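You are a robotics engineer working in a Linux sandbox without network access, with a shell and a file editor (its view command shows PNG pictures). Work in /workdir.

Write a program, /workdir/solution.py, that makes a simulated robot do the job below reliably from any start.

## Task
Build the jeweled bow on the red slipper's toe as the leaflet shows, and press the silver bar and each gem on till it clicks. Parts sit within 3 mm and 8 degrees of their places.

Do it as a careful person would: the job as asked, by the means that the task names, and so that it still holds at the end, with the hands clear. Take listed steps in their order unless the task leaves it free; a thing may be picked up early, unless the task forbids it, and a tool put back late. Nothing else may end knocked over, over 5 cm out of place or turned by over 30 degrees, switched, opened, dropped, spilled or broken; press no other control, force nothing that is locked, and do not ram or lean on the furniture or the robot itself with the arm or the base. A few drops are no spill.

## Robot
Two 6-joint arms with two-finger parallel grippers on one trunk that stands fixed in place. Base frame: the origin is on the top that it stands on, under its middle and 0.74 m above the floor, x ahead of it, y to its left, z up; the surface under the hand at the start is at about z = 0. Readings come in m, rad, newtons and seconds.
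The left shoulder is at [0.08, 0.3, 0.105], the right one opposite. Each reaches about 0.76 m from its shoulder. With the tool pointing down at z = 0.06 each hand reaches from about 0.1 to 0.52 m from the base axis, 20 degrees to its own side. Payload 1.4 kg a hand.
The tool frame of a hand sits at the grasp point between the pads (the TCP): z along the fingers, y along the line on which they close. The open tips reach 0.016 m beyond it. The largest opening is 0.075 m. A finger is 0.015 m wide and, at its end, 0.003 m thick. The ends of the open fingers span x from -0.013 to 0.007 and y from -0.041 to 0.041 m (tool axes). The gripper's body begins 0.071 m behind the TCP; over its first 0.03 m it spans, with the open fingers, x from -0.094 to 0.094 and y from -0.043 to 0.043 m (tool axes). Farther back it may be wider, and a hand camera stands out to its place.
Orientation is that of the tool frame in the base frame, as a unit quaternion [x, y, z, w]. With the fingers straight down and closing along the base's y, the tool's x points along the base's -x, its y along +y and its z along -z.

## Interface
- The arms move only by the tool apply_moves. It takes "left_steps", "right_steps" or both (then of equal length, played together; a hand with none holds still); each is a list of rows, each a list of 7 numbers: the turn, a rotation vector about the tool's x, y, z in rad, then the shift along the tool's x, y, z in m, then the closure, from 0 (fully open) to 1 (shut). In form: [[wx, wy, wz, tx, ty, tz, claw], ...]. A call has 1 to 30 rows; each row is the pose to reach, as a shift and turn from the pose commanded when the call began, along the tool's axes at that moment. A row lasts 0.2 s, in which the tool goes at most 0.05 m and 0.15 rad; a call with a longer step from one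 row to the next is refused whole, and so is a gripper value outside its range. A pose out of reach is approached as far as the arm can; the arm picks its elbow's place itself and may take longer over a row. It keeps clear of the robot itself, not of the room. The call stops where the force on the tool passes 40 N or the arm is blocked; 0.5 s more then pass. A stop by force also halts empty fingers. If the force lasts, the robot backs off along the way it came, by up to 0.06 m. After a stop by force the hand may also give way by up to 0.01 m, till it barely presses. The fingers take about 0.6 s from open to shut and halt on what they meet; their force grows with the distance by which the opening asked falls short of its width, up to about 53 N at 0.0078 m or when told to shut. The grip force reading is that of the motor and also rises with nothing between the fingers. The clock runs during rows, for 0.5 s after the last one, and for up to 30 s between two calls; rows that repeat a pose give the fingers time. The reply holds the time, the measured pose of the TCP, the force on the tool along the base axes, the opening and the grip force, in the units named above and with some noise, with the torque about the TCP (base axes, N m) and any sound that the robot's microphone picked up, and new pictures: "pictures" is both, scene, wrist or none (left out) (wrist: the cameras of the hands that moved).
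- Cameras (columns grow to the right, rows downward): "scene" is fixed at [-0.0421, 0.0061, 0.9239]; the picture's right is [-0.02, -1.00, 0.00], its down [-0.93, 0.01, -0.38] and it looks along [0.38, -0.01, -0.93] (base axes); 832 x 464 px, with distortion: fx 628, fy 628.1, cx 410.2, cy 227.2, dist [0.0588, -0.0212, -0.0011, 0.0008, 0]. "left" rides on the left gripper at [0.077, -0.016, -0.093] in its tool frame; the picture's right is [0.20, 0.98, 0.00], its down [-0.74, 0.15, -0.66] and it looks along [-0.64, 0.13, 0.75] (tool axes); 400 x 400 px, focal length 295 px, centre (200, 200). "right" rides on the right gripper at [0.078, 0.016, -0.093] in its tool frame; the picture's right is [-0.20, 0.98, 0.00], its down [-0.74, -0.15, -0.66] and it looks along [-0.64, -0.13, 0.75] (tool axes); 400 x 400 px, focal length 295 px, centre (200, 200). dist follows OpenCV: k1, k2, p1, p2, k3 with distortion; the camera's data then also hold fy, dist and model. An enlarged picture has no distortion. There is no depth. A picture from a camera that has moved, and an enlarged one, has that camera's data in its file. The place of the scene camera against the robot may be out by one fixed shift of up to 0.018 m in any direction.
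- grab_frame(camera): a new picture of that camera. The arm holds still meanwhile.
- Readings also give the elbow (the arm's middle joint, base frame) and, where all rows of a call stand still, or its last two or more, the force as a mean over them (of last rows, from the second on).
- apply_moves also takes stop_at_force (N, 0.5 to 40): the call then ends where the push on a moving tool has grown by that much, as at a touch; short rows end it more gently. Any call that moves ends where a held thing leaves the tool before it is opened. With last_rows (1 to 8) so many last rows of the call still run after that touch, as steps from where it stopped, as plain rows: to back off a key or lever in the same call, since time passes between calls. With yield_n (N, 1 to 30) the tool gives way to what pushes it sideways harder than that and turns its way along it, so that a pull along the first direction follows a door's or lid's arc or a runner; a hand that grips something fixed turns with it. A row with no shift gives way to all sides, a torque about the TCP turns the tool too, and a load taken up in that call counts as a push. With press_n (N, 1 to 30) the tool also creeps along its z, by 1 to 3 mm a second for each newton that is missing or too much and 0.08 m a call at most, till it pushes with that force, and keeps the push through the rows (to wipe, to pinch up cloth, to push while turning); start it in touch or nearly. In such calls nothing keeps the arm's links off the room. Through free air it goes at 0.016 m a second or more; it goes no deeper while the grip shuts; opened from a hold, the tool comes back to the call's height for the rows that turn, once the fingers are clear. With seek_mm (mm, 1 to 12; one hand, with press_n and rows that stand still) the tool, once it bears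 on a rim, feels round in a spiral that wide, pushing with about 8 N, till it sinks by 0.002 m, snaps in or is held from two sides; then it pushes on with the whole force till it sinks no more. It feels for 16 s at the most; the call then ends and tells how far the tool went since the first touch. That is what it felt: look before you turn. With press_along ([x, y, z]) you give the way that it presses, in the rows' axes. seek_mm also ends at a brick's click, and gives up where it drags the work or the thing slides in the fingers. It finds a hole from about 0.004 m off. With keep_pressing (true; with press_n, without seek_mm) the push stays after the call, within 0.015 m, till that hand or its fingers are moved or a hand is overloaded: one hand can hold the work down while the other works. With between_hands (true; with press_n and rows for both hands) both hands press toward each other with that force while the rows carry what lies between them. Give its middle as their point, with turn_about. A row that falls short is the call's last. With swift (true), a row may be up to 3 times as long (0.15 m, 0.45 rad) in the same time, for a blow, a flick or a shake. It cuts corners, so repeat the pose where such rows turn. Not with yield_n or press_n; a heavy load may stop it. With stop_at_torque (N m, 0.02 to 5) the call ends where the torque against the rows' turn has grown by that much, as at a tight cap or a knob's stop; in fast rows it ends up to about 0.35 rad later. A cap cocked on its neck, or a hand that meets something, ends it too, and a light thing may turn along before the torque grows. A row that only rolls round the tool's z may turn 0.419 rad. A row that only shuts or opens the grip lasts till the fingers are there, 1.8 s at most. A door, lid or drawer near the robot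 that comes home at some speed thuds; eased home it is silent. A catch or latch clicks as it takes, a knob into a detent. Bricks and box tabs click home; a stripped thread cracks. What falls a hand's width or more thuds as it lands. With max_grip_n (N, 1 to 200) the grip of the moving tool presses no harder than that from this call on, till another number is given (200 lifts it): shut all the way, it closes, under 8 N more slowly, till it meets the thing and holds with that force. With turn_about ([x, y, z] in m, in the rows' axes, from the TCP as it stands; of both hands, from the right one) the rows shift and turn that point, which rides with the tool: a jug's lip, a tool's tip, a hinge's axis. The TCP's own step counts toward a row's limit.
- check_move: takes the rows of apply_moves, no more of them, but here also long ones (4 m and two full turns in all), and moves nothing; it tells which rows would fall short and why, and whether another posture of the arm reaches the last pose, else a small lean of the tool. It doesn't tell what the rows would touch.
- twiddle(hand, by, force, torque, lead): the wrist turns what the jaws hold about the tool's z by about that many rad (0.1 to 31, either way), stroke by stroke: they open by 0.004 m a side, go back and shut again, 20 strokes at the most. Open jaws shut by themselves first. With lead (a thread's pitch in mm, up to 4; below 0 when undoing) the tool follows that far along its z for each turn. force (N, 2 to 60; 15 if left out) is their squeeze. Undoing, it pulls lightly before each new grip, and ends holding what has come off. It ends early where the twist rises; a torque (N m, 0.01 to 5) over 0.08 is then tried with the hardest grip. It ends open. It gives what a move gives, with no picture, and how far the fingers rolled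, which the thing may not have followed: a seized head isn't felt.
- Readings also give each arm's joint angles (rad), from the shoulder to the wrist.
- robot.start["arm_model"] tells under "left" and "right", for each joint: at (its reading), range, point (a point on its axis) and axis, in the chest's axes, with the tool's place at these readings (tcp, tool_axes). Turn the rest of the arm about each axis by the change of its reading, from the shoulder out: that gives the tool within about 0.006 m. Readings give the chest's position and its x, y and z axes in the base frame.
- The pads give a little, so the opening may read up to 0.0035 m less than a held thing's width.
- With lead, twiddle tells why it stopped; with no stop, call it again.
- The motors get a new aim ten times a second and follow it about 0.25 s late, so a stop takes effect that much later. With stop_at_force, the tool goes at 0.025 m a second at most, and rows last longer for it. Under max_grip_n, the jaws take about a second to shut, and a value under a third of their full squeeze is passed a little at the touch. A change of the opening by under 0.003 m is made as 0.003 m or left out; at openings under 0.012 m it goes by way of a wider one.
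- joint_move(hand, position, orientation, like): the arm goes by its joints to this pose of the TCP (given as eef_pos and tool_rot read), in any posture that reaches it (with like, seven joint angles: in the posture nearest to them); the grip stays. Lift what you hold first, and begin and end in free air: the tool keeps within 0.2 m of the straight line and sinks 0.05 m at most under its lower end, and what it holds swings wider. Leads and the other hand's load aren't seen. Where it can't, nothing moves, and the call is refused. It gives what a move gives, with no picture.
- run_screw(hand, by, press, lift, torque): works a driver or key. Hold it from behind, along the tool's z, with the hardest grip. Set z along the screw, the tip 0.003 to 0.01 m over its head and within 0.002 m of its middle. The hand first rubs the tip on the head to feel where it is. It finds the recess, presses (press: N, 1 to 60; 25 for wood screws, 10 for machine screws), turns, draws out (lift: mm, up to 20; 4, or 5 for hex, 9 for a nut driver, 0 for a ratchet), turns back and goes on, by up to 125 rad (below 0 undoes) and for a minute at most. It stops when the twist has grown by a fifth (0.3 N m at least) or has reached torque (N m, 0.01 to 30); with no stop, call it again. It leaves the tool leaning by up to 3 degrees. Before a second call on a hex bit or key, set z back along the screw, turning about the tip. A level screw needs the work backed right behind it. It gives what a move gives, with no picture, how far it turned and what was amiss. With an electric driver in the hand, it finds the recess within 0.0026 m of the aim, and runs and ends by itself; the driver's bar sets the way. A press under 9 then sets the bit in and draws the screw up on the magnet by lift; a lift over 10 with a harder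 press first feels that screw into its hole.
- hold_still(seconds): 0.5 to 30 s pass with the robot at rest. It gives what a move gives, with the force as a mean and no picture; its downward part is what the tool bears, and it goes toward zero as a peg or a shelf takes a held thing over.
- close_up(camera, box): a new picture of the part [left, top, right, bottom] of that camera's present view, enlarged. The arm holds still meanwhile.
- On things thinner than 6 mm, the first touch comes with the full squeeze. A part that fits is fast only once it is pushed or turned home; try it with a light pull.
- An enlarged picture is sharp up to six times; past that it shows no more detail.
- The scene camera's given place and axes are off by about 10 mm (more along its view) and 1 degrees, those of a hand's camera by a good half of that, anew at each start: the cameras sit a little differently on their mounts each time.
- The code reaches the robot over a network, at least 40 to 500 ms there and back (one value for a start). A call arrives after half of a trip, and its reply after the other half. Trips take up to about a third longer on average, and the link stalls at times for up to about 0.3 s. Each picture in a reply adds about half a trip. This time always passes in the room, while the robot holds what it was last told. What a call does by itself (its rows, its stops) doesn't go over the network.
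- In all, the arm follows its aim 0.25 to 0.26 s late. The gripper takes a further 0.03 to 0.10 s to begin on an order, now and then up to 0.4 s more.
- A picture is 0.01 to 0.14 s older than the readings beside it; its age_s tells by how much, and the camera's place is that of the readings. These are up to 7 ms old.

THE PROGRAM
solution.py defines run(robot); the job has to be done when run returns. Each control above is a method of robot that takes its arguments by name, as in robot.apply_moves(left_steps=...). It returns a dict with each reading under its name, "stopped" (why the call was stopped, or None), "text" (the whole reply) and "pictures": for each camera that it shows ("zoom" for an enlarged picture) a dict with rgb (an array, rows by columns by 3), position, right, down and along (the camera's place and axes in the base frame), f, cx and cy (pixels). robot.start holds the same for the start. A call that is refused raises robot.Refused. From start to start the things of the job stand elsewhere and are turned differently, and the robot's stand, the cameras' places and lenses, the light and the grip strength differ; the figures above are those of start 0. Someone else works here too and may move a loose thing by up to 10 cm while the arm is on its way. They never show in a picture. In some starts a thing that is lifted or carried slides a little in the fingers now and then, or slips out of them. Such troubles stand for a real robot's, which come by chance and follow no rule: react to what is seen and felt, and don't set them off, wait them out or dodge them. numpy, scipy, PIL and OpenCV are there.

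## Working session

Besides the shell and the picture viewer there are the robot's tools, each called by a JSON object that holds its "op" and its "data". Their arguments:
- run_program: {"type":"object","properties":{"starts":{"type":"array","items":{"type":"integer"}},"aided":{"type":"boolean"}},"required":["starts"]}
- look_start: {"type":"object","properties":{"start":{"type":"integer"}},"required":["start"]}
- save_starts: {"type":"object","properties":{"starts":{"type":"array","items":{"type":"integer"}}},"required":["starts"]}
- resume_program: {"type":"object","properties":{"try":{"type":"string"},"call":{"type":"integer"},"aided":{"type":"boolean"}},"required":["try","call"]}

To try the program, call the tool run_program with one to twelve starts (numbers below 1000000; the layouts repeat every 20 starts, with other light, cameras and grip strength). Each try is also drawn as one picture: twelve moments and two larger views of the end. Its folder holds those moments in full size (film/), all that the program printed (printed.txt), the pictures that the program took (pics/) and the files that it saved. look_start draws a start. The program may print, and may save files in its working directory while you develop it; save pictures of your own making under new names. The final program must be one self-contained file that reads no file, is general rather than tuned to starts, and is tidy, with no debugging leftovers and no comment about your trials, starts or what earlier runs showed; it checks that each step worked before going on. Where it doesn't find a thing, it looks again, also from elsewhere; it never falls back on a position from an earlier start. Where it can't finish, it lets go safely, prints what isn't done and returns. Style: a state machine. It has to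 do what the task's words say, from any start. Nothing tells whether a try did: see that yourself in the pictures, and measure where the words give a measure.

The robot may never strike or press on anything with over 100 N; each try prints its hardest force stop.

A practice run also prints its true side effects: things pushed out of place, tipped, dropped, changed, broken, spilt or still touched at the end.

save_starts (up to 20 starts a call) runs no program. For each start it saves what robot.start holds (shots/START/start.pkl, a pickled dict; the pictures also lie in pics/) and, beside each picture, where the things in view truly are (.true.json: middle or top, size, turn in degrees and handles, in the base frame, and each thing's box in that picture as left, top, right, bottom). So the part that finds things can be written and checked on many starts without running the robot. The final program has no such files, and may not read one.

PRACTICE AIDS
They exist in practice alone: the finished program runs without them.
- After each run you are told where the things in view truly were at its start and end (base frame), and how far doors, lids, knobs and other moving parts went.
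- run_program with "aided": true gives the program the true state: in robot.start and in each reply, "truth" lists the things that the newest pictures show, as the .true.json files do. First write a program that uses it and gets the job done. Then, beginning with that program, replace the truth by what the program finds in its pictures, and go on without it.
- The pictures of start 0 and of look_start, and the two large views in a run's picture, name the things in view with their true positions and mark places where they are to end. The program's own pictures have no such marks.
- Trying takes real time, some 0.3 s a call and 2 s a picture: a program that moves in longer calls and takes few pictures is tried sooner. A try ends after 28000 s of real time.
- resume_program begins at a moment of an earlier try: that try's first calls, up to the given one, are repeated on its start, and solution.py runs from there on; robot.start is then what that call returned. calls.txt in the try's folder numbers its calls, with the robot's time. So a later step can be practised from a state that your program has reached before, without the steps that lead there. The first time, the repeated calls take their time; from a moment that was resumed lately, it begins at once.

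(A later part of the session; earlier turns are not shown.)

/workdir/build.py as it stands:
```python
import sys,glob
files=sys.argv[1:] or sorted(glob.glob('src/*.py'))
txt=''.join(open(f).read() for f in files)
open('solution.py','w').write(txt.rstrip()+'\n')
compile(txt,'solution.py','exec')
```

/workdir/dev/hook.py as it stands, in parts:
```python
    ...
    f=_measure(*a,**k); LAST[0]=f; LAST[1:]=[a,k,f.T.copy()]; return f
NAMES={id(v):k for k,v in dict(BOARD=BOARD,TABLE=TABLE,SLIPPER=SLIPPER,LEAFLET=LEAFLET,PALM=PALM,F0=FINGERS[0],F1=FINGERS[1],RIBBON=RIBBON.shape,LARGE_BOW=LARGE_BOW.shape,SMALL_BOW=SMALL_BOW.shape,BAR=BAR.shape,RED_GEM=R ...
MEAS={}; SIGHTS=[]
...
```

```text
truly, at the start (base frame, m): ribbon tail piece middle [0.245, 0.285, 0.023], turned -90.0 degrees; large bow middle [0.375, 0.35, 0.024], turned -90.0 degrees; small bow middle [0.385, -0.03, 0.023], turned -90.0 degrees; setting bar middle [0.26, 0.38, 0.024], turned 0.0 degrees; square gem middle [0.361, 0.073, 0.018], turned -108.0 degrees; round gem middle [0.193, -0.02, 0.018], turned 57.0 degrees; round gem middle [0.235, -0.058, 0.021], turned 127.0 degrees; round gem middle [0.261, -0.103, 0.018], turned 77.0 degrees; round gem middle [0.427, 0.001, 0.018], turned 28.0 degrees; flat glitter slipper middle [0.31, 0.16, 0.048], turned -90.0 degrees; bow work board middle [0.31, 0.16, 0.014], turned -90.0 degrees; bow leaflet middle [0.571, 0.08, 0.133], turned -88.0 degrees
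truly, at the end (base frame, m): ribbon tail piece middle [0.245, 0.285, 0.023], turned -90.0 degrees; large bow middle [0.375, 0.35, 0.024], turned -90.0 degrees; small bow middle [0.385, -0.03, 0.023], turned -90.0 degrees; setting bar middle [0.26, 0.38, 0.024], turned 0.0 degrees; square gem middle [0.361, 0.073, 0.018], turned -108.0 degrees; round gem middle [0.427, 0.001, 0.018], turned 28.0 degrees; flat glitter slipper middle [0.31, 0.16, 0.048], turned -90.0 degrees; bow work board middle [0.31, 0.16, 0.014], turned -90.0 degrees; bow leaflet middle [0.571, 0.08, 0.133], turned -88.0 degrees
Traceback (most recent call last):
  File "solution.py", line 2499, in run
    seed=zlib.crc32(np.asarray(robot.start['pictures']['scene']['rgb']).tobytes()); RNG[0]=np.random.default_rng(seed); say('seed',seed,os.getcwd()); _run(robot)
                                                                                                                                                      ~~~~^^^^^^^
  File "solution.py", line 2443, in run
    try: J.run()
         ~~~~~^^
  File "solution.py", line 1905, in run
    state = state()
  File "solution.py", line 2432, in g
    try: return f(self,*a,**k)
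                ~^^^^^^^^^^^^^
  File "solution.py", line 2039, in inspect
    arm, view = self.watch(self.world.plate[:3, 3], 0.17, last)
                ~~~~~~~~~~^^^^^^^^^^^^^^^^^^^^^^^^^^^^^^^^^^^^^
  File "solution.py", line 1967, in watch
    self.use(arm)
    ~~~~~~~~^^^^^
  File "solution.py", line 1954, in use
    seen += arm.look(arm.travel(found[1], 0.05, pictures="wrist")).located
            ~~~~~~~~^^^^^^^^^^^^^^^^^^^^^^^^^^^^^^^^^^^^^^^^^^^^^^
  File "solution.py", line 2357, in look
    say('   look o%03d %s %.2f %d'%(overlay(f,'look'),self.side,f.share,f.points),'moved',dv(after,before),'' if v.located else 'NOT LOCATED')
                                    ~~~~~~~^^^^^^^^^^
  File "solution.py", line 2340, in overlay
    COUNT[0]+=1; keep_measure(tag)
                 ~~~~~~~~~~~~^^^^^
  File "solution.py", line 2352, in keep_measure
    MEAS[COUNT[0]]=dict(tag=tag,views=[dict(rgb=v.rgb.astype(np.uint8),f=v.f,centre=v.centre,white=v.white) for v in a[0]],T=a[1],prior=a[2],parts=nm(a[3]),others=nm(a[4]) if len(a)>4 else [],k=k,out=out,
                                                                                                                                                                   ~~^^^^^^
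  File "solution.py", line 2351, in <lambda>
    a,k,out=LAST[1:]; nm=lambda L:[(NAMES[id(s)],T) for s,T in L]
                                    ~~~~~^^^^^^^
KeyError: 139805413282640

start 219: the program crashed; ended at 16 s after 7 calls; force stops 0; side effects: none; picture: runs/024_start219/film.png
truly, at the start (base frame, m): ribbon tail piece middle [0.295, 0.335, 0.023], turned -90.0 degrees; large bow middle [0.425, 0.4, 0.024], turned -90.0 degrees; small bow middle [0.435, 0.02, 0.023], turned -90.0 degrees; setting bar middle [0.31, 0.43, 0.024], turned 0.0 degrees; square gem middle [0.398, 0.097, 0.018], turned -144.0 degrees; round gem middle [0.428, -0.091, 0.006], turned -49.0 degrees; round gem middle [0.386, -0.039, 0.018], turned 149.0 degrees; round gem middle [0.346, -0.02, 0.021], turned -70.0 degrees; round gem middle [0.413, 0.315, 0.018], turned -64.0 degrees; flat glitter slipper middle [0.36, 0.21, 0.048], turned -90.0 degrees; bow work board middle [0.36, 0.21, 0.014], turned -90.0 degrees; bow leaflet middle [0.606, 0.26, 0.133], turned -87.0 degrees
truly, at the end (base frame, m): ribbon tail piece middle [0.295, 0.335, 0.023], turned -90.0 degrees; large bow middle [0.425, 0.4, 0.024], turned -90.0 degrees; small bow middle [0.435, 0.02, 0.023], turned -90.0 degrees; setting bar middle [0.31, 0.43, 0.024], turned 0.0 degrees; square gem middle [0.398, 0.097, 0.018], turned -144.0 degrees; round gem middle [0.386, -0.039, 0.018], turned 149.0 degrees; round gem middle [0.346, -0.02, 0.021], turned -70.0 degrees; round gem middle [0.413, 0.315, 0.018], turned -64.0 degrees; flat glitter slipper middle [0.36, 0.21, 0.048], turned -90.0 degrees; bow work board middle [0.36, 0.21, 0.014], turned -90.0 degrees; bow leaflet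 middle [0.606, 0.26, 0.133], turned -87.0 degrees
Traceback (most recent call last):
  File "solution.py", line 2499, in run
    seed=zlib.crc32(np.asarray(robot.start['pictures']['scene']['rgb']).tobytes()); RNG[0]=np.random.default_rng(seed); say('seed',seed,os.getcwd()); _run(robot)
                                                                                                                                                      ~~~~^^^^^^^
  File "solution.py", line 2443, in run
    try: J.run()
         ~~~~~^^
  File "solution.py", line 1905, in run
    state = state()
  File "solution.py", line 2432, in g
    try: return f(self,*a,**k)
                ~^^^^^^^^^^^^^
  File "solution.py", line 2039, in inspect
    arm, view = self.watch(self.world.plate[:3, 3], 0.17, last)
                ~~~~~~~~~~^^^^^^^^^^^^^^^^^^^^^^^^^^^^^^^^^^^^^
  File "solution.py", line 1967, in watch
    self.use(arm)
    ~~~~~~~~^^^^^
  File "solution.py", line 1954, in use
    seen += arm.look(arm.travel(found[1], 0.05, pictures="wrist")).located
            ~~~~~~~~^^^^^^^^^^^^^^^^^^^^^^^^^^^^^^^^^^^^^^^^^^^^^^
  File "solution.py", line 2357, in look
    say('   look o%03d %s %.2f %d'%(overlay(f,'look'),self.side,f.share,f.points),'moved',dv(after,before),'' if v.located else 'NOT LOCATED')
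                                    ~~~~~~~^^^^^^^^^^
  File "solution.py", line 2340, in overlay
    COUNT[0]+=1; keep_measure(tag)
                 ~~~~~~~~~~~~^^^^^
  File "solution.py", line 2352, in keep_measure
    MEAS[COUNT[0]]=dict(tag=tag,views=[dict(rgb=v.rgb.astype(np.uint8),f=v.f,centre=v.centre,white=v.white) for v in a[0]],T=a[1],prior=a[2],parts=nm(a[3]),others=nm(a[4]) if len(a)>4 else [],k=k,out=out,
                                                                                                                                                                   ~~^^^^^^
  File "solution.py", line 2351, in <lambda>
    a,k,out=LAST[1:]; nm=lambda L:[(NAMES[id(s)],T) for s,T in L]
                                    ~~~~~^^^^^^^
KeyError: 140356848833360

start 201: the program crashed; ended at 14 s after 7 calls; force stops 0; side effects: none; picture: runs/024_start201/film.png
truly, at the start (base frame, m): ribbon tail piece middle [0.295, 0.285, 0.023], turned -90.0 degrees; large bow middle [0.425, 0.35, 0.024], turned -90.0 degrees; small bow middle [0.435, -0.03, 0.023], turned -90.0 degrees; setting bar middle [0.31, 0.38, 0.024], turned 0.0 degrees; square gem middle [0.464, 0.072, 0.018], turned -28.0 degrees; round gem middle [0.374, -0.11, 0.018], turned 36.0 degrees; round gem middle [0.256, -0.074, 0.021], turned 160.0 degrees; round gem middle [0.232, -0.037, 0.006], turned -79.0 degrees; round gem middle [0.376, 0.034, 0.018], turned 90.0 degrees; flat glitter slipper middle [0.36, 0.16, 0.048], turned -90.0 degrees; bow work board middle [0.36, 0.16, 0.014], turned -90.0 degrees; bow leaflet middle [0.611, 0.13, 0.133], turned -92.0 degrees
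truly, at the end (base frame, m): ribbon tail piece middle [0.295, 0.285, 0.023], turned -90.0 degrees; large bow middle [0.425, 0.35, 0.024], turned -90.0 degrees; small bow middle [0.435, -0.03, 0.023], turned -90.0 degrees; setting bar middle [0.31, 0.38, 0.024], turned 0.0 degrees; square gem middle [0.464, 0.072, 0.018], turned -28.0 degrees; round gem middle [0.374, -0.11, 0.018], turned 36.0 degrees; round gem middle [0.256, -0.074, 0.021], turned 160.0 degrees; round gem middle [0.232, -0.037, 0.006], turned -79.0 degrees; round gem middle [0.376, 0.034, 0.018], turned 90.0 degrees; flat glitter slipper middle [0.36, 0.16, 0.048], turned -90.0 degrees; bow work board middle [0.36, 0.16, 0.014], turned -90.0 degrees; bow leaflet middle [0.611, 0.13, 0.133], turned -92.0 degrees
Traceback (most recent call last):
  File "solution.py", line 2499, in run
    seed=zlib.crc32(np.asarray(robot.start['pictures']['scene']['rgb']).tobytes()); RNG[0]=np.random.default_rng(seed); say('seed',seed,os.getcwd()); _run(robot)
                                                                                                                                                      ~~~~^^^^^^^
  File "solution.py", line 2443, in run
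    try: J.run()
         ~~~~~^^
  File "solution.py", line 1905, in run
    state = state()
  File "solution.py", line 2432, in g
    try: return f(self,*a,**k)
                ~^^^^^^^^^^^^^
  File "solution.py", line 2039, in inspect
    arm, view = self.watch(self.world.plate[:3, 3], 0.17, last)
                ~~~~~~~~~~^^^^^^^^^^^^^^^^^^^^^^^^^^^^^^^^^^^^^
  File "solution.py", line 1967, in watch
    self.use(arm)
    ~~~~~~~~^^^^^
  File "solution.py", line 1954, in use
    seen += arm.look(arm.travel(found[1], 0.05, pictures="wrist")).located
            ~~~~~~~~^^^^^^^^^^^^^^^^^^^^^^^^^^^^^^^^^^^^^^^^^^^^^^
  File "solution.py", line 2357, in look
    say('   look o%03d %s %.2f %d'%(overlay(f,'look'),self.side,f.share,f.points),'moved',dv(after,before),'' if v.located else 'NOT LOCATED')
                                    ~~~~~~~^^^^^^^^^^
  File "solution.py", line 2340, in overlay
    COUNT[0]+=1; keep_measure(tag)
                 ~~~~~~~~~~~~^^^^^
  File "solution.py", line 2352, in keep_measure
    MEAS[COUNT[0]]=dict(tag=tag,views=[dict(rgb=v.rgb.astype(np.uint8),f=v.f,centre=v.centre,white=v.white) for v in a[0]],T=a[1],prior=a[2],parts=nm(a[3]),others=nm(a[4]) if len(a)>4 else [],k=k,out=out,
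                                                                                                                                                                   ~~^^^^^^
  File "solution.py", line 2351, in <lambda>
    a,k,out=LAST[1:]; nm=lambda L:[(NAMES[id(s)],T) for s,T in L]
                                    ~~~~~^^^^^^^
KeyError: 140150902281040

start 213: the program crashed; ended at 17 s after 7 calls; force stops 0; side effects: none; picture: runs/024_start213/film.png
truly, at the start (base frame, m): ribbon tail piece middle [0.295, 0.335, 0.023], turned -90.0 degrees; large bow middle [0.425, 0.4, 0.024], turned -90.0 degrees; small bow middle [0.435, 0.02, 0.023], turned -90.0 degrees; setting bar middle [0.31, 0.43, 0.024], turned 0.0 degrees; square gem middle [0.351, 0.031, 0.021], turned 41.0 degrees; round gem middle [0.389, -0.025, 0.018], turned -8.0 degrees; round gem middle [0.402, -0.129, 0.006], turned 6.0 degrees; round gem middle [0.225, -0.061, 0.006], turned 57.0 degrees; round gem middle [0.511, 0.123, 0.007], turned 127.0 degrees; flat glitter slipper middle [0.36, 0.21, 0.048], turned -90.0 degrees; bow work board middle [0.36, 0.21, 0.014], turned -90.0 degrees; bow leaflet middle [0.615, 0.158, 0.133], turned -91.0 degrees
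truly, at the end (base frame, m): ribbon tail piece middle [0.295, 0.335, 0.023], turned -90.0 degrees; large bow middle [0.425, 0.4, 0.024], turned -90.0 degrees; small bow middle [0.435, 0.02, 0.023], turned -90.0 degrees; setting bar middle [0.31, 0.43, 0.024], turned 0.0 degrees; square gem middle [0.351, 0.031, 0.021], turned 41.0 degrees; round gem middle [0.389, -0.025, 0.018], turned -8.0 degrees; round gem middle [0.402, -0.129, 0.006], turned 6.0 degrees; round gem middle [0.225, -0.061, 0.006], turned 57.0 degrees; round gem middle [0.511, 0.123, 0.007], turned 127.0 degrees; flat glitter slipper middle [0.36, 0.21, 0.048], turned -90.0 degrees; bow work board middle [0.36, 0.21, 0.014], turned -90.0 degrees; bow leaflet middle [0.615, 0.158, 0.133], turned -91.0 degrees
Traceback (most recent call last):
  File "solution.py", line 2499, in run
    seed=zlib.crc32(np.asarray(robot.start['pictures']['scene']['rgb']).tobytes()); RNG[0]=np.random.default_rng(seed); say('seed',seed,os.getcwd()); _run(robot)
                                                                                                                                                      ~~~~^^^^^^^
  File "solution.py", line 2443, in run
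    try: J.run()
         ~~~~~^^
  File "solution.py", line 1905, in run
    state = state()
  File "solution.py", line 2432, in g
    try: return f(self,*a,**k)
                ~^^^^^^^^^^^^^
  File "solution.py", line 2039, in inspect
    arm, view = self.watch(self.world.plate[:3, 3], 0.17, last)
                ~~~~~~~~~~^^^^^^^^^^^^^^^^^^^^^^^^^^^^^^^^^^^^^
  File "solution.py", line 1967, in watch
    self.use(arm)
    ~~~~~~~~^^^^^
  File "solution.py", line 1954, in use
    seen += arm.look(arm.travel(found[1], 0.05, pictures="wrist")).located
            ~~~~~~~~^^^^^^^^^^^^^^^^^^^^^^^^^^^^^^^^^^^^^^^^^^^^^^
  File "solution.py", line 2357, in look
    say('   look o%03d %s %.2f %d'%(overlay(f,'look'),self.side,f.share,f.points),'moved',dv(after,before),'' if v.located else 'NOT LOCATED')
                                    ~~~~~~~^^^^^^^^^^
  File "solution.py", line 2340, in overlay
    COUNT[0]+=1; keep_measure(tag)
                 ~~~~~~~~~~~~^^^^^
  File "solution.py", line 2352, in keep_measure
    MEAS[COUNT[0]]=dict(tag=tag,views=[dict(rgb=v.rgb.astype(np.uint8),f=v.f,centre=v.centre,white=v.white) for v in a[0]],T=a[1],prior=a[2],parts=nm(a[3]),others=nm(a[4]) if len(a)>4 else [],k=k,out=out,
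                                                                                                                                                                   ~~^^^^^^
  File "solution.py", line 2351, in <lambda>
    a,k,out=LAST[1:]; nm=lambda L:[(NAMES[id(s)],T) for s,T in L]
                                    ~~~~~^^^^^^^
KeyError: 140439692710736

start 215: the program crashed; ended at 13 s after 7 calls; force stops 0; side effects: none; picture: runs/024_start215/film.png
truly, at the start (base frame, m): ribbon tail piece middle [0.245, 0.435, 0.023], turned -90.0 degrees; large bow middle [0.375, 0.5, 0.024], turned -90.0 degrees; small bow middle [0.385, 0.12, 0.023], turned -90.0 degrees; setting bar middle [0.26, 0.53, 0.024], turned 0.0 degrees; square gem middle [0.458, 0.251, 0.006], turned 177.0 degrees; round gem middle [0.201, 0.178, 0.02], turned -109.0 degrees; round gem middle [0.211, 0.219, 0.02], turned -82.0 degrees; round gem middle [0.237, 0.107, 0.021], turned -109.0 degrees; round gem middle [0.451, 0.481, 0.006], turned 75.0 degrees; flat glitter slipper middle [0.31, 0.31, 0.048], turned -90.0 degrees; bow work board middle [0.31, 0.31, 0.014], turned -90.0 degrees
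truly, at the end (base frame, m): ribbon tail piece middle [0.245, 0.435, 0.023], turned -90.0 degrees; large bow middle [0.375, 0.5, 0.024], turned -90.0 degrees; small bow middle [0.385, 0.12, 0.023], turned -90.0 degrees; setting bar middle [0.26, 0.53, 0.024], turned 0.0 degrees; square gem middle [0.458, 0.251, 0.006], turned 177.0 degrees; round gem middle [0.201, 0.178, 0.02], turned -109.0 degrees; round gem middle [0.211, 0.219, 0.02], turned -82.0 degrees; round gem middle [0.237, 0.107, 0.021], turned -109.0 degrees; round gem middle [0.451, 0.481, 0.006], turned 75.0 degrees; flat glitter slipper middle [0.31, 0.31, 0.048], turned -90.0 degrees; bow work board middle [0.31, 0.31, 0.014], turned -90.0 degrees; bow leaflet middle [0.564, 0.307, 0.133], turned -89.0 degrees
Traceback (most recent call last):
  File "solution.py", line 2499, in run
    seed=zlib.crc32(np.asarray(robot.start['pictures']['scene']['rgb']).tobytes()); RNG[0]=np.random.default_rng(seed); say('seed',seed,os.getcwd()); _run(robot)
                                                                                                                                                      ~~~~^^^^^^^
  File "solution.py", line 2443, in run
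    try: J.run()
         ~~~~~^^
  File "solution.py", line 1905, in run
    state = state()
  File "solution.py", line 2432, in g
    try: return f(self,*a,**k)
                ~^^^^^^^^^^^^^
  File "solution.py", line 2039, in inspect
    arm, view = self.watch(self.world.plate[:3, 3], 0.17, last)
                ~~~~~~~~~~^^^^^^^^^^^^^^^^^^^^^^^^^^^^^^^^^^^^^
  File "solution.py", line 1967, in watch
    self.use(arm)
    ~~~~~~~~^^^^^
  File "solution.py", line 1954, in use
    seen += arm.look(arm.travel(found[1], 0.05, pictures="wrist")).located
            ~~~~~~~~^^^^^^^^^^^^^^^^^^^^^^^^^^^^^^^^^^^^^^^^^^^^^^
  File "solution.py", line 2357, in look
    say('   look o%03d %s %.2f %d'%(overlay(f,'look'),self.side,f.share,f.points),'moved',dv(after,before),'' if v.located else 'NOT LOCATED')
                                    ~~~~~~~^^^^^^^^^^
  File "solution.py", line 2340, in overlay
    COUNT[0]+=1; keep_measure(tag)
                 ~~~~~~~~~~~~^^^^^
  File "solution.py", line 2352, in keep_measure
    MEAS[COUNT[0]]=dict(tag=tag,views=[dict(rgb=v.rgb.astype(np.uint8),f=v.f,centre=v.centre,white=v.white) for v in a[0]],T=a[1],prior=a[2],parts=nm(a[3]),others=nm(a[4]) if len(a)>4 else [],k=k,out=out,
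                                                                                                                                                                   ~~^^^^^^
  File "solution.py", line 2351, in <lambda>
    a,k,out=LAST[1:]; nm=lambda L:[(NAMES[id(s)],T) for s,T in L]
                                    ~~~~~^^^^^^^
KeyError: 140011741533008

start 208: the program crashed; ended at 13 s after 7 calls; force stops 0; side effects: none; picture: runs/024_start208/film.png
truly, at the start (base frame, m): ribbon tail piece middle [0.195, 0.435, 0.023], turned -90.0 degrees; large bow middle [0.325, 0.5, 0.024], turned -90.0 degrees; small bow middle [0.335, 0.12, 0.023], turned -90.0 degrees; setting bar middle [0.21, 0.53, 0.024], turned 0.0 degrees; square gem middle [0.407, 0.121, 0.006], turned 12.0 degrees; round gem middle [0.272, 0.04, 0.018], turned 137.0 degrees; round gem middle [0.163, 0.085, 0.021], turned 157.0 degrees; round gem middle [0.18, 0.235, 0.018], turned -137.0 degrees; round gem middle [0.289, 0.243, 0.018], turned 135.0 degrees; bow leaflet middle [0.517, 0.297, 0.133], turned -91.0 degrees; flat glitter slipper middle [0.26, 0.31, 0.048], turned -90.0 degrees; bow work board middle [0.26, 0.31, 0.014], turned -90.0 degrees
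truly, at the end (base frame, m): ribbon tail piece middle [0.195, 0.435, 0.023], turned -90.0 degrees; large bow middle [0.325, 0.5, 0.024], turned -90.0 degrees; small bow middle [0.335, 0.12, 0.023], turned -90.0 degrees; setting bar middle [0.21, 0.53, 0.024], turned 0.0 degrees; square gem middle [0.407, 0.121, 0.006], turned 12.0 degrees; round gem middle [0.272, 0.04, 0.018], turned 137.0 degrees; round gem middle [0.163, 0.085, 0.021], turned 157.0 degrees; round gem middle [0.18, 0.235, 0.018], turned -137.0 degrees; round gem middle [0.289, 0.243, 0.018], turned 135.0 degrees; flat glitter slipper middle [0.26, 0.31, 0.048], turned -90.0 degrees; bow work board middle [0.26, 0.31, 0.014], turned -90.0 degrees; bow leaflet middle [0.517, 0.297, 0.133], turned -91.0 degrees
Traceback (most recent call last):
  File "solution.py", line 2499, in run
    seed=zlib.crc32(np.asarray(robot.start['pictures']['scene']['rgb']).tobytes()); RNG[0]=np.random.default_rng(seed); say('seed',seed,os.getcwd()); _run(robot)
                                                                                                                                                      ~~~~^^^^^^^
  File "solution.py", line 2443, in run
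    try: J.run()
         ~~~~~^^
  File "solution.py", line 1905, in run
    state = state()
  File "solution.py", line 2432, in g
    try: return f(self,*a,**k)
                ~^^^^^^^^^^^^^
  File "solution.py", line 2039, in inspect
    arm, view = self.watch(self.world.plate[:3, 3], 0.17, last)
                ~~~~~~~~~~^^^^^^^^^^^^^^^^^^^^^^^^^^^^^^^^^^^^^
  File "solution.py", line 1967, in watch
    self.use(arm)
    ~~~~~~~~^^^^^
  File "solution.py", line 1954, in use
    seen += arm.look(arm.travel(found[1], 0.05, pictures="wrist")).located
            ~~~~~~~~^^^^^^^^^^^^^^^^^^^^^^^^^^^^^^^^^^^^^^^^^^^^^^
  File "solution.py", line 2357, in look
    say('   look o%03d %s %.2f %d'%(overlay(f,'look'),self.side,f.share,f.points),'moved',dv(after,before),'' if v.located else 'NOT LOCATED')
                                    ~~~~~~~^^^^^^^^^^
  File "solution.py", line 2340, in overlay
    COUNT[0]+=1; keep_measure(tag)
                 ~~~~~~~~~~~~^^^^^
  File "solution.py", line 2352, in keep_measure
    MEAS[COUNT[0]]=dict(tag=tag,views=[dict(rgb=v.rgb.astype(np.uint8),f=v.f,centre=v.centre,white=v.white) for v in a[0]],T=a[1],prior=a[2],parts=nm(a[3]),others=nm(a[4]) if len(a)>4 else [],k=k,out=out,
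                                                                                                                                                                   ~~^^^^^^
  File "solution.py", line 2351, in <lambda>
    a,k,out=LAST[1:]; nm=lambda L:[(NAMES[id(s)],T) for s,T in L]
                                    ~~~~~^^^^^^^
KeyError: 140208619246416

start 205: the program crashed; ended at 12 s after 7 calls; force stops 0; side effects: none; picture: runs/024_start205/film.png
truly, at the start (base frame, m): ribbon tail piece middle [0.245, 0.335, 0.023], turned -90.0 degrees; large bow middle [0.375, 0.4, 0.024], turned -90.0 degrees; small bow middle [0.385, 0.02, 0.023], turned -90.0 degrees; setting bar middle [0.26, 0.43, 0.024], turned 0.0 degrees; square gem middle [0.373, 0.31, 0.018], turned 18.0 degrees; round gem middle [0.327, -0.043, 0.018], turned -29.0 degrees; round gem middle [0.22, 0.119, 0.02], turned -125.0 degrees; round gem middle [0.184, 0.006, 0.006], turned -102.0 degrees; round gem middle [0.314, 0.272, 0.018], turned -60.0 degrees; flat glitter slipper middle [0.31, 0.21, 0.048], turned -90.0 degrees; bow work board middle [0.31, 0.21, 0.014], turned -90.0 degrees; bow leaflet middle [0.559, 0.336, 0.133], turned -93.0 degrees
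truly, at the end (base frame, m): ribbon tail piece middle [0.245, 0.335, 0.023], turned -90.0 degrees; large bow middle [0.375, 0.4, 0.024], turned -90.0 degrees; small bow middle [0.385, 0.02, 0.023], turned -90.0 degrees; setting bar middle [0.26, 0.43, 0.024], turned 0.0 degrees; square gem middle [0.373, 0.31, 0.018], turned 18.0 degrees; round gem middle [0.184, 0.006, 0.006], turned -102.0 degrees; round gem middle [0.314, 0.272, 0.018], turned -60.0 degrees; flat glitter slipper middle [0.31, 0.21, 0.048], turned -90.0 degrees; bow work board middle [0.31, 0.21, 0.014], turned -90.0 degrees; bow leaflet middle [0.559, 0.336, 0.133], turned -93.0 degrees
Traceback (most recent call last):
  File "solution.py", line 2499, in run
    seed=zlib.crc32(np.asarray(robot.start['pictures']['scene']['rgb']).tobytes()); RNG[0]=np.random.default_rng(seed); say('seed',seed,os.getcwd()); _run(robot)
                                                                                                                                                      ~~~~^^^^^^^
  File "solution.py", line 2443, in run
    try: J.run()
         ~~~~~^^
  File "solution.py", line 1905, in run
    state = state()
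  File "solution.py", line 2432, in g
    try: return f(self,*a,**k)
                ~^^^^^^^^^^^^^
  File "solution.py", line 2039, in inspect
    arm, view = self.watch(self.world.plate[:3, 3], 0.17, last)
                ~~~~~~~~~~^^^^^^^^^^^^^^^^^^^^^^^^^^^^^^^^^^^^^
  File "solution.py", line 1967, in watch
    self.use(arm)
    ~~~~~~~~^^^^^
  File "solution.py", line 1954, in use
    seen += arm.look(arm.travel(found[1], 0.05, pictures="wrist")).located
            ~~~~~~~~^^^^^^^^^^^^^^^^^^^^^^^^^^^^^^^^^^^^^^^^^^^^^^
  File "solution.py", line 2357, in look
    say('   look o%03d %s %.2f %d'%(overlay(f,'look'),self.side,f.share,f.points),'moved',dv(after,before),'' if v.located else 'NOT LOCATED')
                                    ~~~~~~~^^^^^^^^^^
  File "solution.py", line 2340, in overlay
    COUNT[0]+=1; keep_measure(tag)
                 ~~~~~~~~~~~~^^^^^
  File "solution.py", line 2352, in keep_measure
    MEAS[COUNT[0]]=dict(tag=tag,views=[dict(rgb=v.rgb.astype(np.uint8),f=v.f,centre=v.centre,white=v.white) for v in a[0]],T=a[1],prior=a[2],parts=nm(a[3]),others=nm(a[4]) if len(a)>4 else [],k=k,out=out,
                                                                                                                                                                   ~~^^^^^^
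  File "solution.py", line 2351, in <lambda>
    a,k,out=LAST[1:]; nm=lambda L:[(NAMES[id(s)],T) for s,T in L]
                                    ~~~~~^^^^^^^
KeyError: 140713993851728

start 207: the program crashed; ended at 14 s after 7 calls; force stops 0; side effects: none; picture: runs/024_start207/film.png
truly, at the start (base frame, m): ribbon tail piece middle [0.295, 0.335, 0.023], turned -90.0 degrees; large bow middle [0.425, 0.4, 0.024], turned -90.0 degrees; small bow middle [0.435, 0.02, 0.023], turned -90.0 degrees; setting bar middle [0.31, 0.43, 0.024], turned 0.0 degrees; square gem middle [0.386, 0.127, 0.018], turned -86.0 degrees; round gem middle [0.268, 0.019, 0.021], turned 157.0 degrees; round gem middle [0.32, -0.018, 0.021], turned -66.0 degrees; round gem middle [0.395, -0.115, 0.006], turned -45.0 degrees; round gem middle [0.476, -0.003, 0.018], turned -168.0 degrees; flat glitter slipper middle [0.36, 0.21, 0.048], turned -90.0 degrees; bow work board middle [0.36, 0.21, 0.014], turned -90.0 degrees; bow leaflet middle [0.62, 0.23, 0.133], turned -88.0 degrees
truly, at the end (base frame, m): ribbon tail piece middle [0.295, 0.335, 0.023], turned -90.0 degrees; large bow middle [0.425, 0.4, 0.024], turned -90.0 degrees; small bow middle [0.435, 0.02, 0.023], turned -90.0 degrees; setting bar middle [0.31, 0.43, 0.024], turned 0.0 degrees; square gem middle [0.386, 0.127, 0.018], turned -86.0 degrees; round gem middle [0.268, 0.019, 0.021], turned 157.0 degrees; round gem middle [0.32, -0.018, 0.021], turned -66.0 degrees; round gem middle [0.395, -0.115, 0.006], turned -45.0 degrees; round gem middle [0.476, -0.003, 0.018], turned -168.0 degrees; flat glitter slipper middle [0.36, 0.21, 0.048], turned -90.0 degrees; bow work board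 middle [0.36, 0.21, 0.014], turned -90.0 degrees; bow leaflet middle [0.62, 0.23, 0.133], turned -88.0 degrees
Traceback (most recent call last):
  File "solution.py", line 2499, in run
    seed=zlib.crc32(np.asarray(robot.start['pictures']['scene']['rgb']).tobytes()); RNG[0]=np.random.default_rng(seed); say('seed',seed,os.getcwd()); _run(robot)
                                                                                                                                                      ~~~~^^^^^^^
  File "solution.py", line 2443, in run
    try: J.run()
         ~~~~~^^
  File "solution.py", line 1905, in run
    state = state()
  File "solution.py", line 2432, in g
    try: return f(self,*a,**k)
                ~^^^^^^^^^^^^^
  File "solution.py", line 2039, in inspect
    arm, view = self.watch(self.world.plate[:3, 3], 0.17, last)
                ~~~~~~~~~~^^^^^^^^^^^^^^^^^^^^^^^^^^^^^^^^^^^^^
  File "solution.py", line 1967, in watch
    self.use(arm)
    ~~~~~~~~^^^^^
  File "solution.py", line 1954, in use
    seen += arm.look(arm.travel(found[1], 0.05, pictures="wrist")).located
            ~~~~~~~~^^^^^^^^^^^^^^^^^^^^^^^^^^^^^^^^^^^^^^^^^^^^^^
  File "solution.py", line 2357, in look
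    say('   look o%03d %s %.2f %d'%(overlay(f,'look'),self.side,f.share,f.points),'moved',dv(after,before),'' if v.located else 'NOT LOCATED')
                                    ~~~~~~~^^^^^^^^^^
  File "solution.py", line 2340, in overlay
    COUNT[0]+=1; keep_measure(tag)
                 ~~~~~~~~~~~~^^^^^
  File "solution.py", line 2352, in keep_measure
    MEAS[COUNT[0]]=dict(tag=tag,views=[dict(rgb=v.rgb.astype(np.uint8),f=v.f,centre=v.centre,white=v.white) for v in a[0]],T=a[1],prior=a[2],parts=nm(a[3]),others=nm(a[4]) if len(a)>4 else [],k=k,out=out,
                                                                                                                                                                   ~~^^^^^^
  File "solution.py", line 2351, in <lambda>
    a,k,out=LAST[1:]; nm=lambda L:[(NAMES[id(s)],T) for s,T in L]
                                    ~~~~~^^^^^^^
KeyError: 140447022175056

start 211: the program crashed; ended at 18 s after 8 calls; force stops 0; side effects: none; picture: runs/024_start211/film.png
truly, at the start (base frame, m): ribbon tail piece middle [0.245, 0.435, 0.023], turned -90.0 degrees; large bow middle [0.375, 0.5, 0.024], turned -90.0 degrees; small bow middle [0.385, 0.12, 0.023], turned -90.0 degrees; setting bar middle [0.26, 0.53, 0.024], turned 0.0 degrees; square gem middle [0.326, 0.171, 0.019], turned -40.0 degrees; round gem middle [0.211, 0.134, 0.021], turned 93.0 degrees; round gem middle [0.207, 0.227, 0.018], turned -169.0 degrees; round gem middle [0.199, 0.098, 0.02], turned 102.0 degrees; round gem middle [0.367, 0.214, 0.018], turned -11.0 degrees; flat glitter slipper middle [0.31, 0.31, 0.048], turned -90.0 degrees; bow work board middle [0.31, 0.31, 0.014], turned -90.0 degrees
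truly, at the end (base frame, m): ribbon tail piece middle [0.245, 0.435, 0.023], turned -90.0 degrees; large bow middle [0.375, 0.5, 0.024], turned -90.0 degrees; small bow middle [0.385, 0.12, 0.023], turned -90.0 degrees; setting bar middle [0.26, 0.53, 0.024], turned 0.0 degrees; square gem middle [0.326, 0.171, 0.019], turned -40.0 degrees; round gem middle [0.211, 0.134, 0.021], turned 93.0 degrees; round gem middle [0.207, 0.227, 0.018], turned -169.0 degrees; round gem middle [0.199, 0.098, 0.02], turned 102.0 degrees; round gem middle [0.367, 0.214, 0.018], turned -11.0 degrees; flat glitter slipper middle [0.31, 0.31, 0.048], turned -90.0 degrees; bow work board middle [0.31, 0.31, 0.014], turned -90.0 degrees; bow leaflet middle [0.563, 0.326, 0.133], turned -85.0 degrees
Traceback (most recent call last):
  File "solution.py", line 2499, in run
    seed=zlib.crc32(np.asarray(robot.start['pictures']['scene']['rgb']).tobytes()); RNG[0]=np.random.default_rng(seed); say('seed',seed,os.getcwd()); _run(robot)
                                                                                                                                                      ~~~~^^^^^^^
  File "solution.py", line 2443, in run
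    try: J.run()
         ~~~~~^^
  File "solution.py", line 1905, in run
    state = state()
  File "solution.py", line 2432, in g
    try: return f(self,*a,**k)
                ~^^^^^^^^^^^^^
  File "solution.py", line 2039, in inspect
    arm, view = self.watch(self.world.plate[:3, 3], 0.17, last)
                ~~~~~~~~~~^^^^^^^^^^^^^^^^^^^^^^^^^^^^^^^^^^^^^
  File "solution.py", line 1967, in watch
    self.use(arm)
    ~~~~~~~~^^^^^
  File "solution.py", line 1954, in use
    seen += arm.look(arm.travel(found[1], 0.05, pictures="wrist")).located
            ~~~~~~~~^^^^^^^^^^^^^^^^^^^^^^^^^^^^^^^^^^^^^^^^^^^^^^
  File "solution.py", line 2357, in look
    say('   look o%03d %s %.2f %d'%(overlay(f,'look'),self.side,f.share,f.points),'moved',dv(after,before),'' if v.located else 'NOT LOCATED')
                                    ~~~~~~~^^^^^^^^^^
  File "solution.py", line 2340, in overlay
    COUNT[0]+=1; keep_measure(tag)
                 ~~~~~~~~~~~~^^^^^
  File "solution.py", line 2352, in keep_measure
    MEAS[COUNT[0]]=dict(tag=tag,views=[dict(rgb=v.rgb.astype(np.uint8),f=v.f,centre=v.centre,white=v.white) for v in a[0]],T=a[1],prior=a[2],parts=nm(a[3]),others=nm(a[4]) if len(a)>4 else [],k=k,out=out,
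                                                                                                                                                                   ~~^^^^^^
  File "solution.py", line 2351, in <lambda>
    a,k,out=LAST[1:]; nm=lambda L:[(NAMES[id(s)],T) for s,T in L]
                                    ~~~~~^^^^^^^
KeyError: 140066491847504
```

```bash
cd /workdir && sed -i 's/dict(BOARD=BOARD,/dict(INSOLE=INSOLE,BOARD=BOARD,/' dev/hook.py && python3 build.py src/*.py dev/hook.py dev/inject.py && python3 -c "import solution"; grep -n "NAMES\|INSOLE" dev/*.py | grep -v hook | head; cat dev/replay.py
```

```text
# replay a logged run offline with the present sources:  from replay import *; J=replay(dir, upto)
import pickle,glob,json,os,sys,re
import numpy as np
from PIL import Image
class Stop(BaseException): pass
class Fake:
    class Refused(Exception): pass
    def __init__(s,d,upto):
        s.log=pickle.load(open(d+'/log.pkl','rb')); s.n=0; s.upto=upto
        st=d+'/start.pkl' if os.path.exists(d+'/start.pkl') else '/workdir/shots/%s/start.pkl'%d.split('start')[-1]
        s.start=pickle.load(open(st,'rb'))
        s.pics=[f for f in sorted(glob.glob(d+'/pics/*.png')) if not os.path.basename(f).startswith('000')]
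    def __getattr__(s,name):
        def g(**k):
            if s.n>=min(s.upto,len(s.log)): raise Stop()
            e=s.log[s.n]; s.n+=1
            if e['call']!=name: print('DIVERGED at',s.n,e['call'],name); raise Stop()
            r=dict(e['reply']); a=e['args']
            if 'pictures' in e: r['pictures']={c:dict(p,rgb=np.array(Image.open(__import__('io').BytesIO(p['rgb'])))) for c,p in e['pictures'].items()}
            elif name in('close_up','grab_frame') or a.get('pictures'):
                f=s.pics.pop(0); p=json.load(open(f[:-3]+'json')); p['rgb']=np.array(Image.open(f).convert('RGB'))
                r['pictures']={os.path.basename(f)[4:-4]:p}
            return r
        return g
def load(hook=True,src='src'):
    os.makedirs('/tmp/rp',exist_ok=True); os.chdir('/tmp/rp')
    for f in glob.glob('/tmp/rp/o*.jpg'): os.remove(f)
    G={}
    for f in sorted(glob.glob('/workdir/'+src+'/*.py'))+['/workdir/dev/hook.py']*hook: exec(compile(open(f).read(),f,'exec'),G)
    return G
def replay(d,upto,G,stop_on_trouble=False,states=None):
    d=os.path.join('/workdir',d); r=Fake(d,upto); J=G['Job'](G['Spy'](r) if 'Spy' in G else r)
    if 'JOB' in G: G['JOB'][0]=J
    if stop_on_trouble:
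        def rec(): raise Stop()
        J.recover=rec
    try: J.run()
    except Stop: pass
    return J
```

{"op": "run_program", "data": {"starts": [203,216,218,219], "aided": true}}

```text
start 203: the program ran to its end; ended at 199 s after 75 calls; force stops 0; side effects: none; picture: runs/025_start203/film.png
truly, at the start (base frame, m): ribbon tail piece middle [0.195, 0.435, 0.023], turned -90.0 degrees; large bow middle [0.325, 0.5, 0.024], turned -90.0 degrees; small bow middle [0.335, 0.12, 0.023], turned -90.0 degrees; setting bar middle [0.21, 0.53, 0.024], turned 0.0 degrees; square gem middle [0.242, 0.189, 0.021], turned 122.0 degrees; round gem middle [0.212, 0.069, 0.021], turned 155.0 degrees; round gem middle [0.093, 0.127, 0.006], turned 58.0 degrees; round gem middle [0.3, 0.017, 0.006], turned -155.0 degrees; round gem middle [0.369, 0.381, 0.018], turned -95.0 degrees; bow leaflet middle [0.501, 0.324, 0.133], turned -89.0 degrees; flat glitter slipper middle [0.26, 0.31, 0.048], turned -90.0 degrees; bow work board middle [0.26, 0.31, 0.014], turned -90.0 degrees
truly, at the end (base frame, m): ribbon tail piece middle [0.178, 0.309, 0.063], turned -90.0 degrees; large bow middle [0.226, 0.353, 0.048], turned -45.0 degrees; small bow middle [0.335, 0.12, 0.023], turned -90.0 degrees; setting bar middle [0.21, 0.53, 0.024], turned 0.0 degrees; square gem middle [0.242, 0.189, 0.021], turned 122.0 degrees; round gem middle [0.212, 0.069, 0.021], turned 155.0 degrees; round gem middle [0.093, 0.127, 0.006], turned 58.0 degrees; round gem middle [0.3, 0.017, 0.006], turned -155.0 degrees; flat glitter slipper middle [0.26, 0.31, 0.048], turned -90.0 degrees; bow work board middle [0.26, 0.31, 0.014], turned -90.0 degrees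; bow leaflet middle [0.501, 0.324, 0.133], turned -89.0 degrees
Setback: the left arm was stopped: the held thing left the tool (injected)
Setback: no hand can take the large bow where it lies
Setback: the left arm has no free way
Setback: the left arm has no free way
Setback: the left arm has no free way
Setback: the left arm has no free way
Setback: the left arm has no free way
Setback: the left arm has no free way
Setback: the left arm has no free way
Setback: the left arm has no free way
Not done: the large bow is not fitted
Not done: the small bow is not fitted
Not done: the silver bar is not fitted
Not done: the red gem is not fitted
Not done: the green gem is not fitted
Not done: the green gem is not fitted
Not done: the blue gem is not fitted
Not done: the blue gem is not fitted

start 216: the program ran to its end; ended at 562 s after 225 calls; force stops 0; side effects: none; picture: runs/025_start216/film.png
truly, at the start (base frame, m): ribbon tail piece middle [0.195, 0.385, 0.023], turned -90.0 degrees; large bow middle [0.325, 0.45, 0.024], turned -90.0 degrees; small bow middle [0.335, 0.07, 0.023], turned -90.0 degrees; setting bar middle [0.21, 0.48, 0.024], turned 0.0 degrees; square gem middle [0.234, 0.128, 0.021], turned 143.0 degrees; round gem middle [0.148, 0.005, 0.018], turned 55.0 degrees; round gem middle [0.165, 0.058, 0.021], turned 165.0 degrees; round gem middle [0.322, -0.003, 0.018], turned -25.0 degrees; round gem middle [0.249, 0.349, 0.018], turned -149.0 degrees; flat glitter slipper middle [0.26, 0.26, 0.048], turned -90.0 degrees; bow work board middle [0.26, 0.26, 0.014], turned -90.0 degrees
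truly, at the end (base frame, m): ribbon tail piece middle [0.178, 0.26, 0.064], turned -90.0 degrees; large bow middle [0.199, 0.26, 0.07], turned 90.0 degrees; small bow middle [0.198, 0.26, 0.077], turned -90.0 degrees; setting bar middle [0.198, 0.26, 0.085], turned -90.0 degrees; round gem middle [0.148, 0.005, 0.018], turned 55.0 degrees; round gem middle [0.165, 0.058, 0.021], turned 165.0 degrees; round gem middle [0.322, -0.003, 0.018], turned -25.0 degrees; round gem middle [0.249, 0.349, 0.018], turned -149.0 degrees; flat glitter slipper middle [0.26, 0.261, 0.048], turned -90.0 degrees; bow work board middle [0.26, 0.26, 0.014], turned -90.0 degrees
Setback: the left arm was stopped: the held thing left the tool (injected)
Setback: the left arm was stopped: the held thing left the tool (injected)
Setback: the left arm was stopped: the held thing left the tool (injected)
The red gem is nowhere to be seen
Not done: the red gem is not fitted
Not done: the green gem is not fitted
Not done: the green gem is not fitted
Not done: the blue gem is not fitted
Not done: the blue gem is not fitted

start 218: the program ran to its end; ended at 794 s after 286 calls; force stops 0; side effects: none; picture: runs/025_start218/film.png
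truly, at the start (base frame, m): ribbon tail piece middle [0.245, 0.285, 0.023], turned -90.0 degrees; large bow middle [0.375, 0.35, 0.024], turned -90.0 degrees; small bow middle [0.385, -0.03, 0.023], turned -90.0 degrees; setting bar middle [0.26, 0.38, 0.024], turned 0.0 degrees; square gem middle [0.361, 0.073, 0.018], turned -108.0 degrees; round gem middle [0.193, -0.02, 0.018], turned 57.0 degrees; round gem middle [0.235, -0.058, 0.021], turned 127.0 degrees; round gem middle [0.261, -0.103, 0.018], turned 77.0 degrees; round gem middle [0.427, 0.001, 0.018], turned 28.0 degrees; flat glitter slipper middle [0.31, 0.16, 0.048], turned -90.0 degrees; bow work board middle [0.31, 0.16, 0.014], turned -90.0 degrees; bow leaflet middle [0.571, 0.08, 0.133], turned -88.0 degrees
truly, at the end (base frame, m): ribbon tail piece middle [0.229, 0.159, 0.064], turned -90.0 degrees; large bow middle [0.248, 0.159, 0.07], turned 90.0 degrees; small bow middle [0.249, 0.159, 0.077], turned -90.0 degrees; setting bar middle [0.249, 0.159, 0.085], turned 90.0 degrees; round gem middle [0.427, 0.001, 0.018], turned 28.0 degrees; flat glitter slipper middle [0.311, 0.159, 0.048], turned -90.0 degrees; bow work board middle [0.31, 0.16, 0.014], turned -90.0 degrees; bow leaflet middle [0.571, 0.08, 0.133], turned -88.0 degrees
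Setback: the large bow does not go into its seat
Setback: the silver bar does not go into its seat
Setback: the left arm was stopped: the held thing left the tool (injected)
Setback: no hand can take the red gem where it lies
The red gem is nowhere to be seen
Not done: the red gem is not fitted
Not done: the green gem is not fitted
Not done: the green gem is not fitted
Not done: the blue gem is not fitted
Not done: the blue gem is not fitted

start 219: the program ran to its end; ended at 421 s after 146 calls; force stops 0; side effects: none; picture: runs/025_start219/film.png
truly, at the start (base frame, m): ribbon tail piece middle [0.295, 0.335, 0.023], turned -90.0 degrees; large bow middle [0.425, 0.4, 0.024], turned -90.0 degrees; small bow middle [0.435, 0.02, 0.023], turned -90.0 degrees; setting bar middle [0.31, 0.43, 0.024], turned 0.0 degrees; square gem middle [0.398, 0.097, 0.018], turned -144.0 degrees; round gem middle [0.428, -0.091, 0.006], turned -49.0 degrees; round gem middle [0.386, -0.039, 0.018], turned 149.0 degrees; round gem middle [0.346, -0.02, 0.021], turned -70.0 degrees; round gem middle [0.413, 0.315, 0.018], turned -64.0 degrees; flat glitter slipper middle [0.36, 0.21, 0.048], turned -90.0 degrees; bow work board middle [0.36, 0.21, 0.014], turned -90.0 degrees; bow leaflet middle [0.606, 0.26, 0.133], turned -87.0 degrees
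truly, at the end (base frame, m): ribbon tail piece middle [0.277, 0.212, 0.065], turned -91.0 degrees; large bow middle [0.298, 0.211, 0.071], turned -92.0 degrees; small bow middle [0.331, 0.177, 0.056], turned -88.0 degrees; setting bar middle [0.31, 0.43, 0.024], turned 0.0 degrees; square gem middle [0.398, 0.097, 0.018], turned -145.0 degrees; round gem middle [0.386, -0.039, 0.018], turned 149.0 degrees; round gem middle [0.346, -0.02, 0.021], turned -70.0 degrees; round gem middle [0.413, 0.314, 0.018], turned -64.0 degrees; flat glitter slipper middle [0.359, 0.21, 0.048], turned -91.0 degrees; bow work board middle [0.36, 0.21, 0.014], turned -90.0 degrees; bow leaflet middle [0.606, 0.26, 0.133], turned -87.0 degrees
Setback: the left arm was stopped: the held thing left the tool (injected)
Setback: the left arm was stopped: the held thing left the tool (injected)
Setback: no hand can take the small bow where it lies
Setback: no hand can take the small bow where it lies
Setback: no hand can take the small bow where it lies
Setback: no hand can take the small bow where it lies
Setback: no hand can take the small bow where it lies
Setback: no hand can take the small bow where it lies
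Setback: no hand can take the small bow where it lies
Setback: no hand can take the small bow where it lies
Setback: no hand can take the small bow where it lies
Setback: no hand can take the small bow where it lies
Not done: the small bow is not fitted
Not done: the silver bar is not fitted
Not done: the red gem is not fitted
Not done: the green gem is not fitted
Not done: the green gem is not fitted
Not done: the blue gem is not fitted
Not done: the blue gem is not fitted
```

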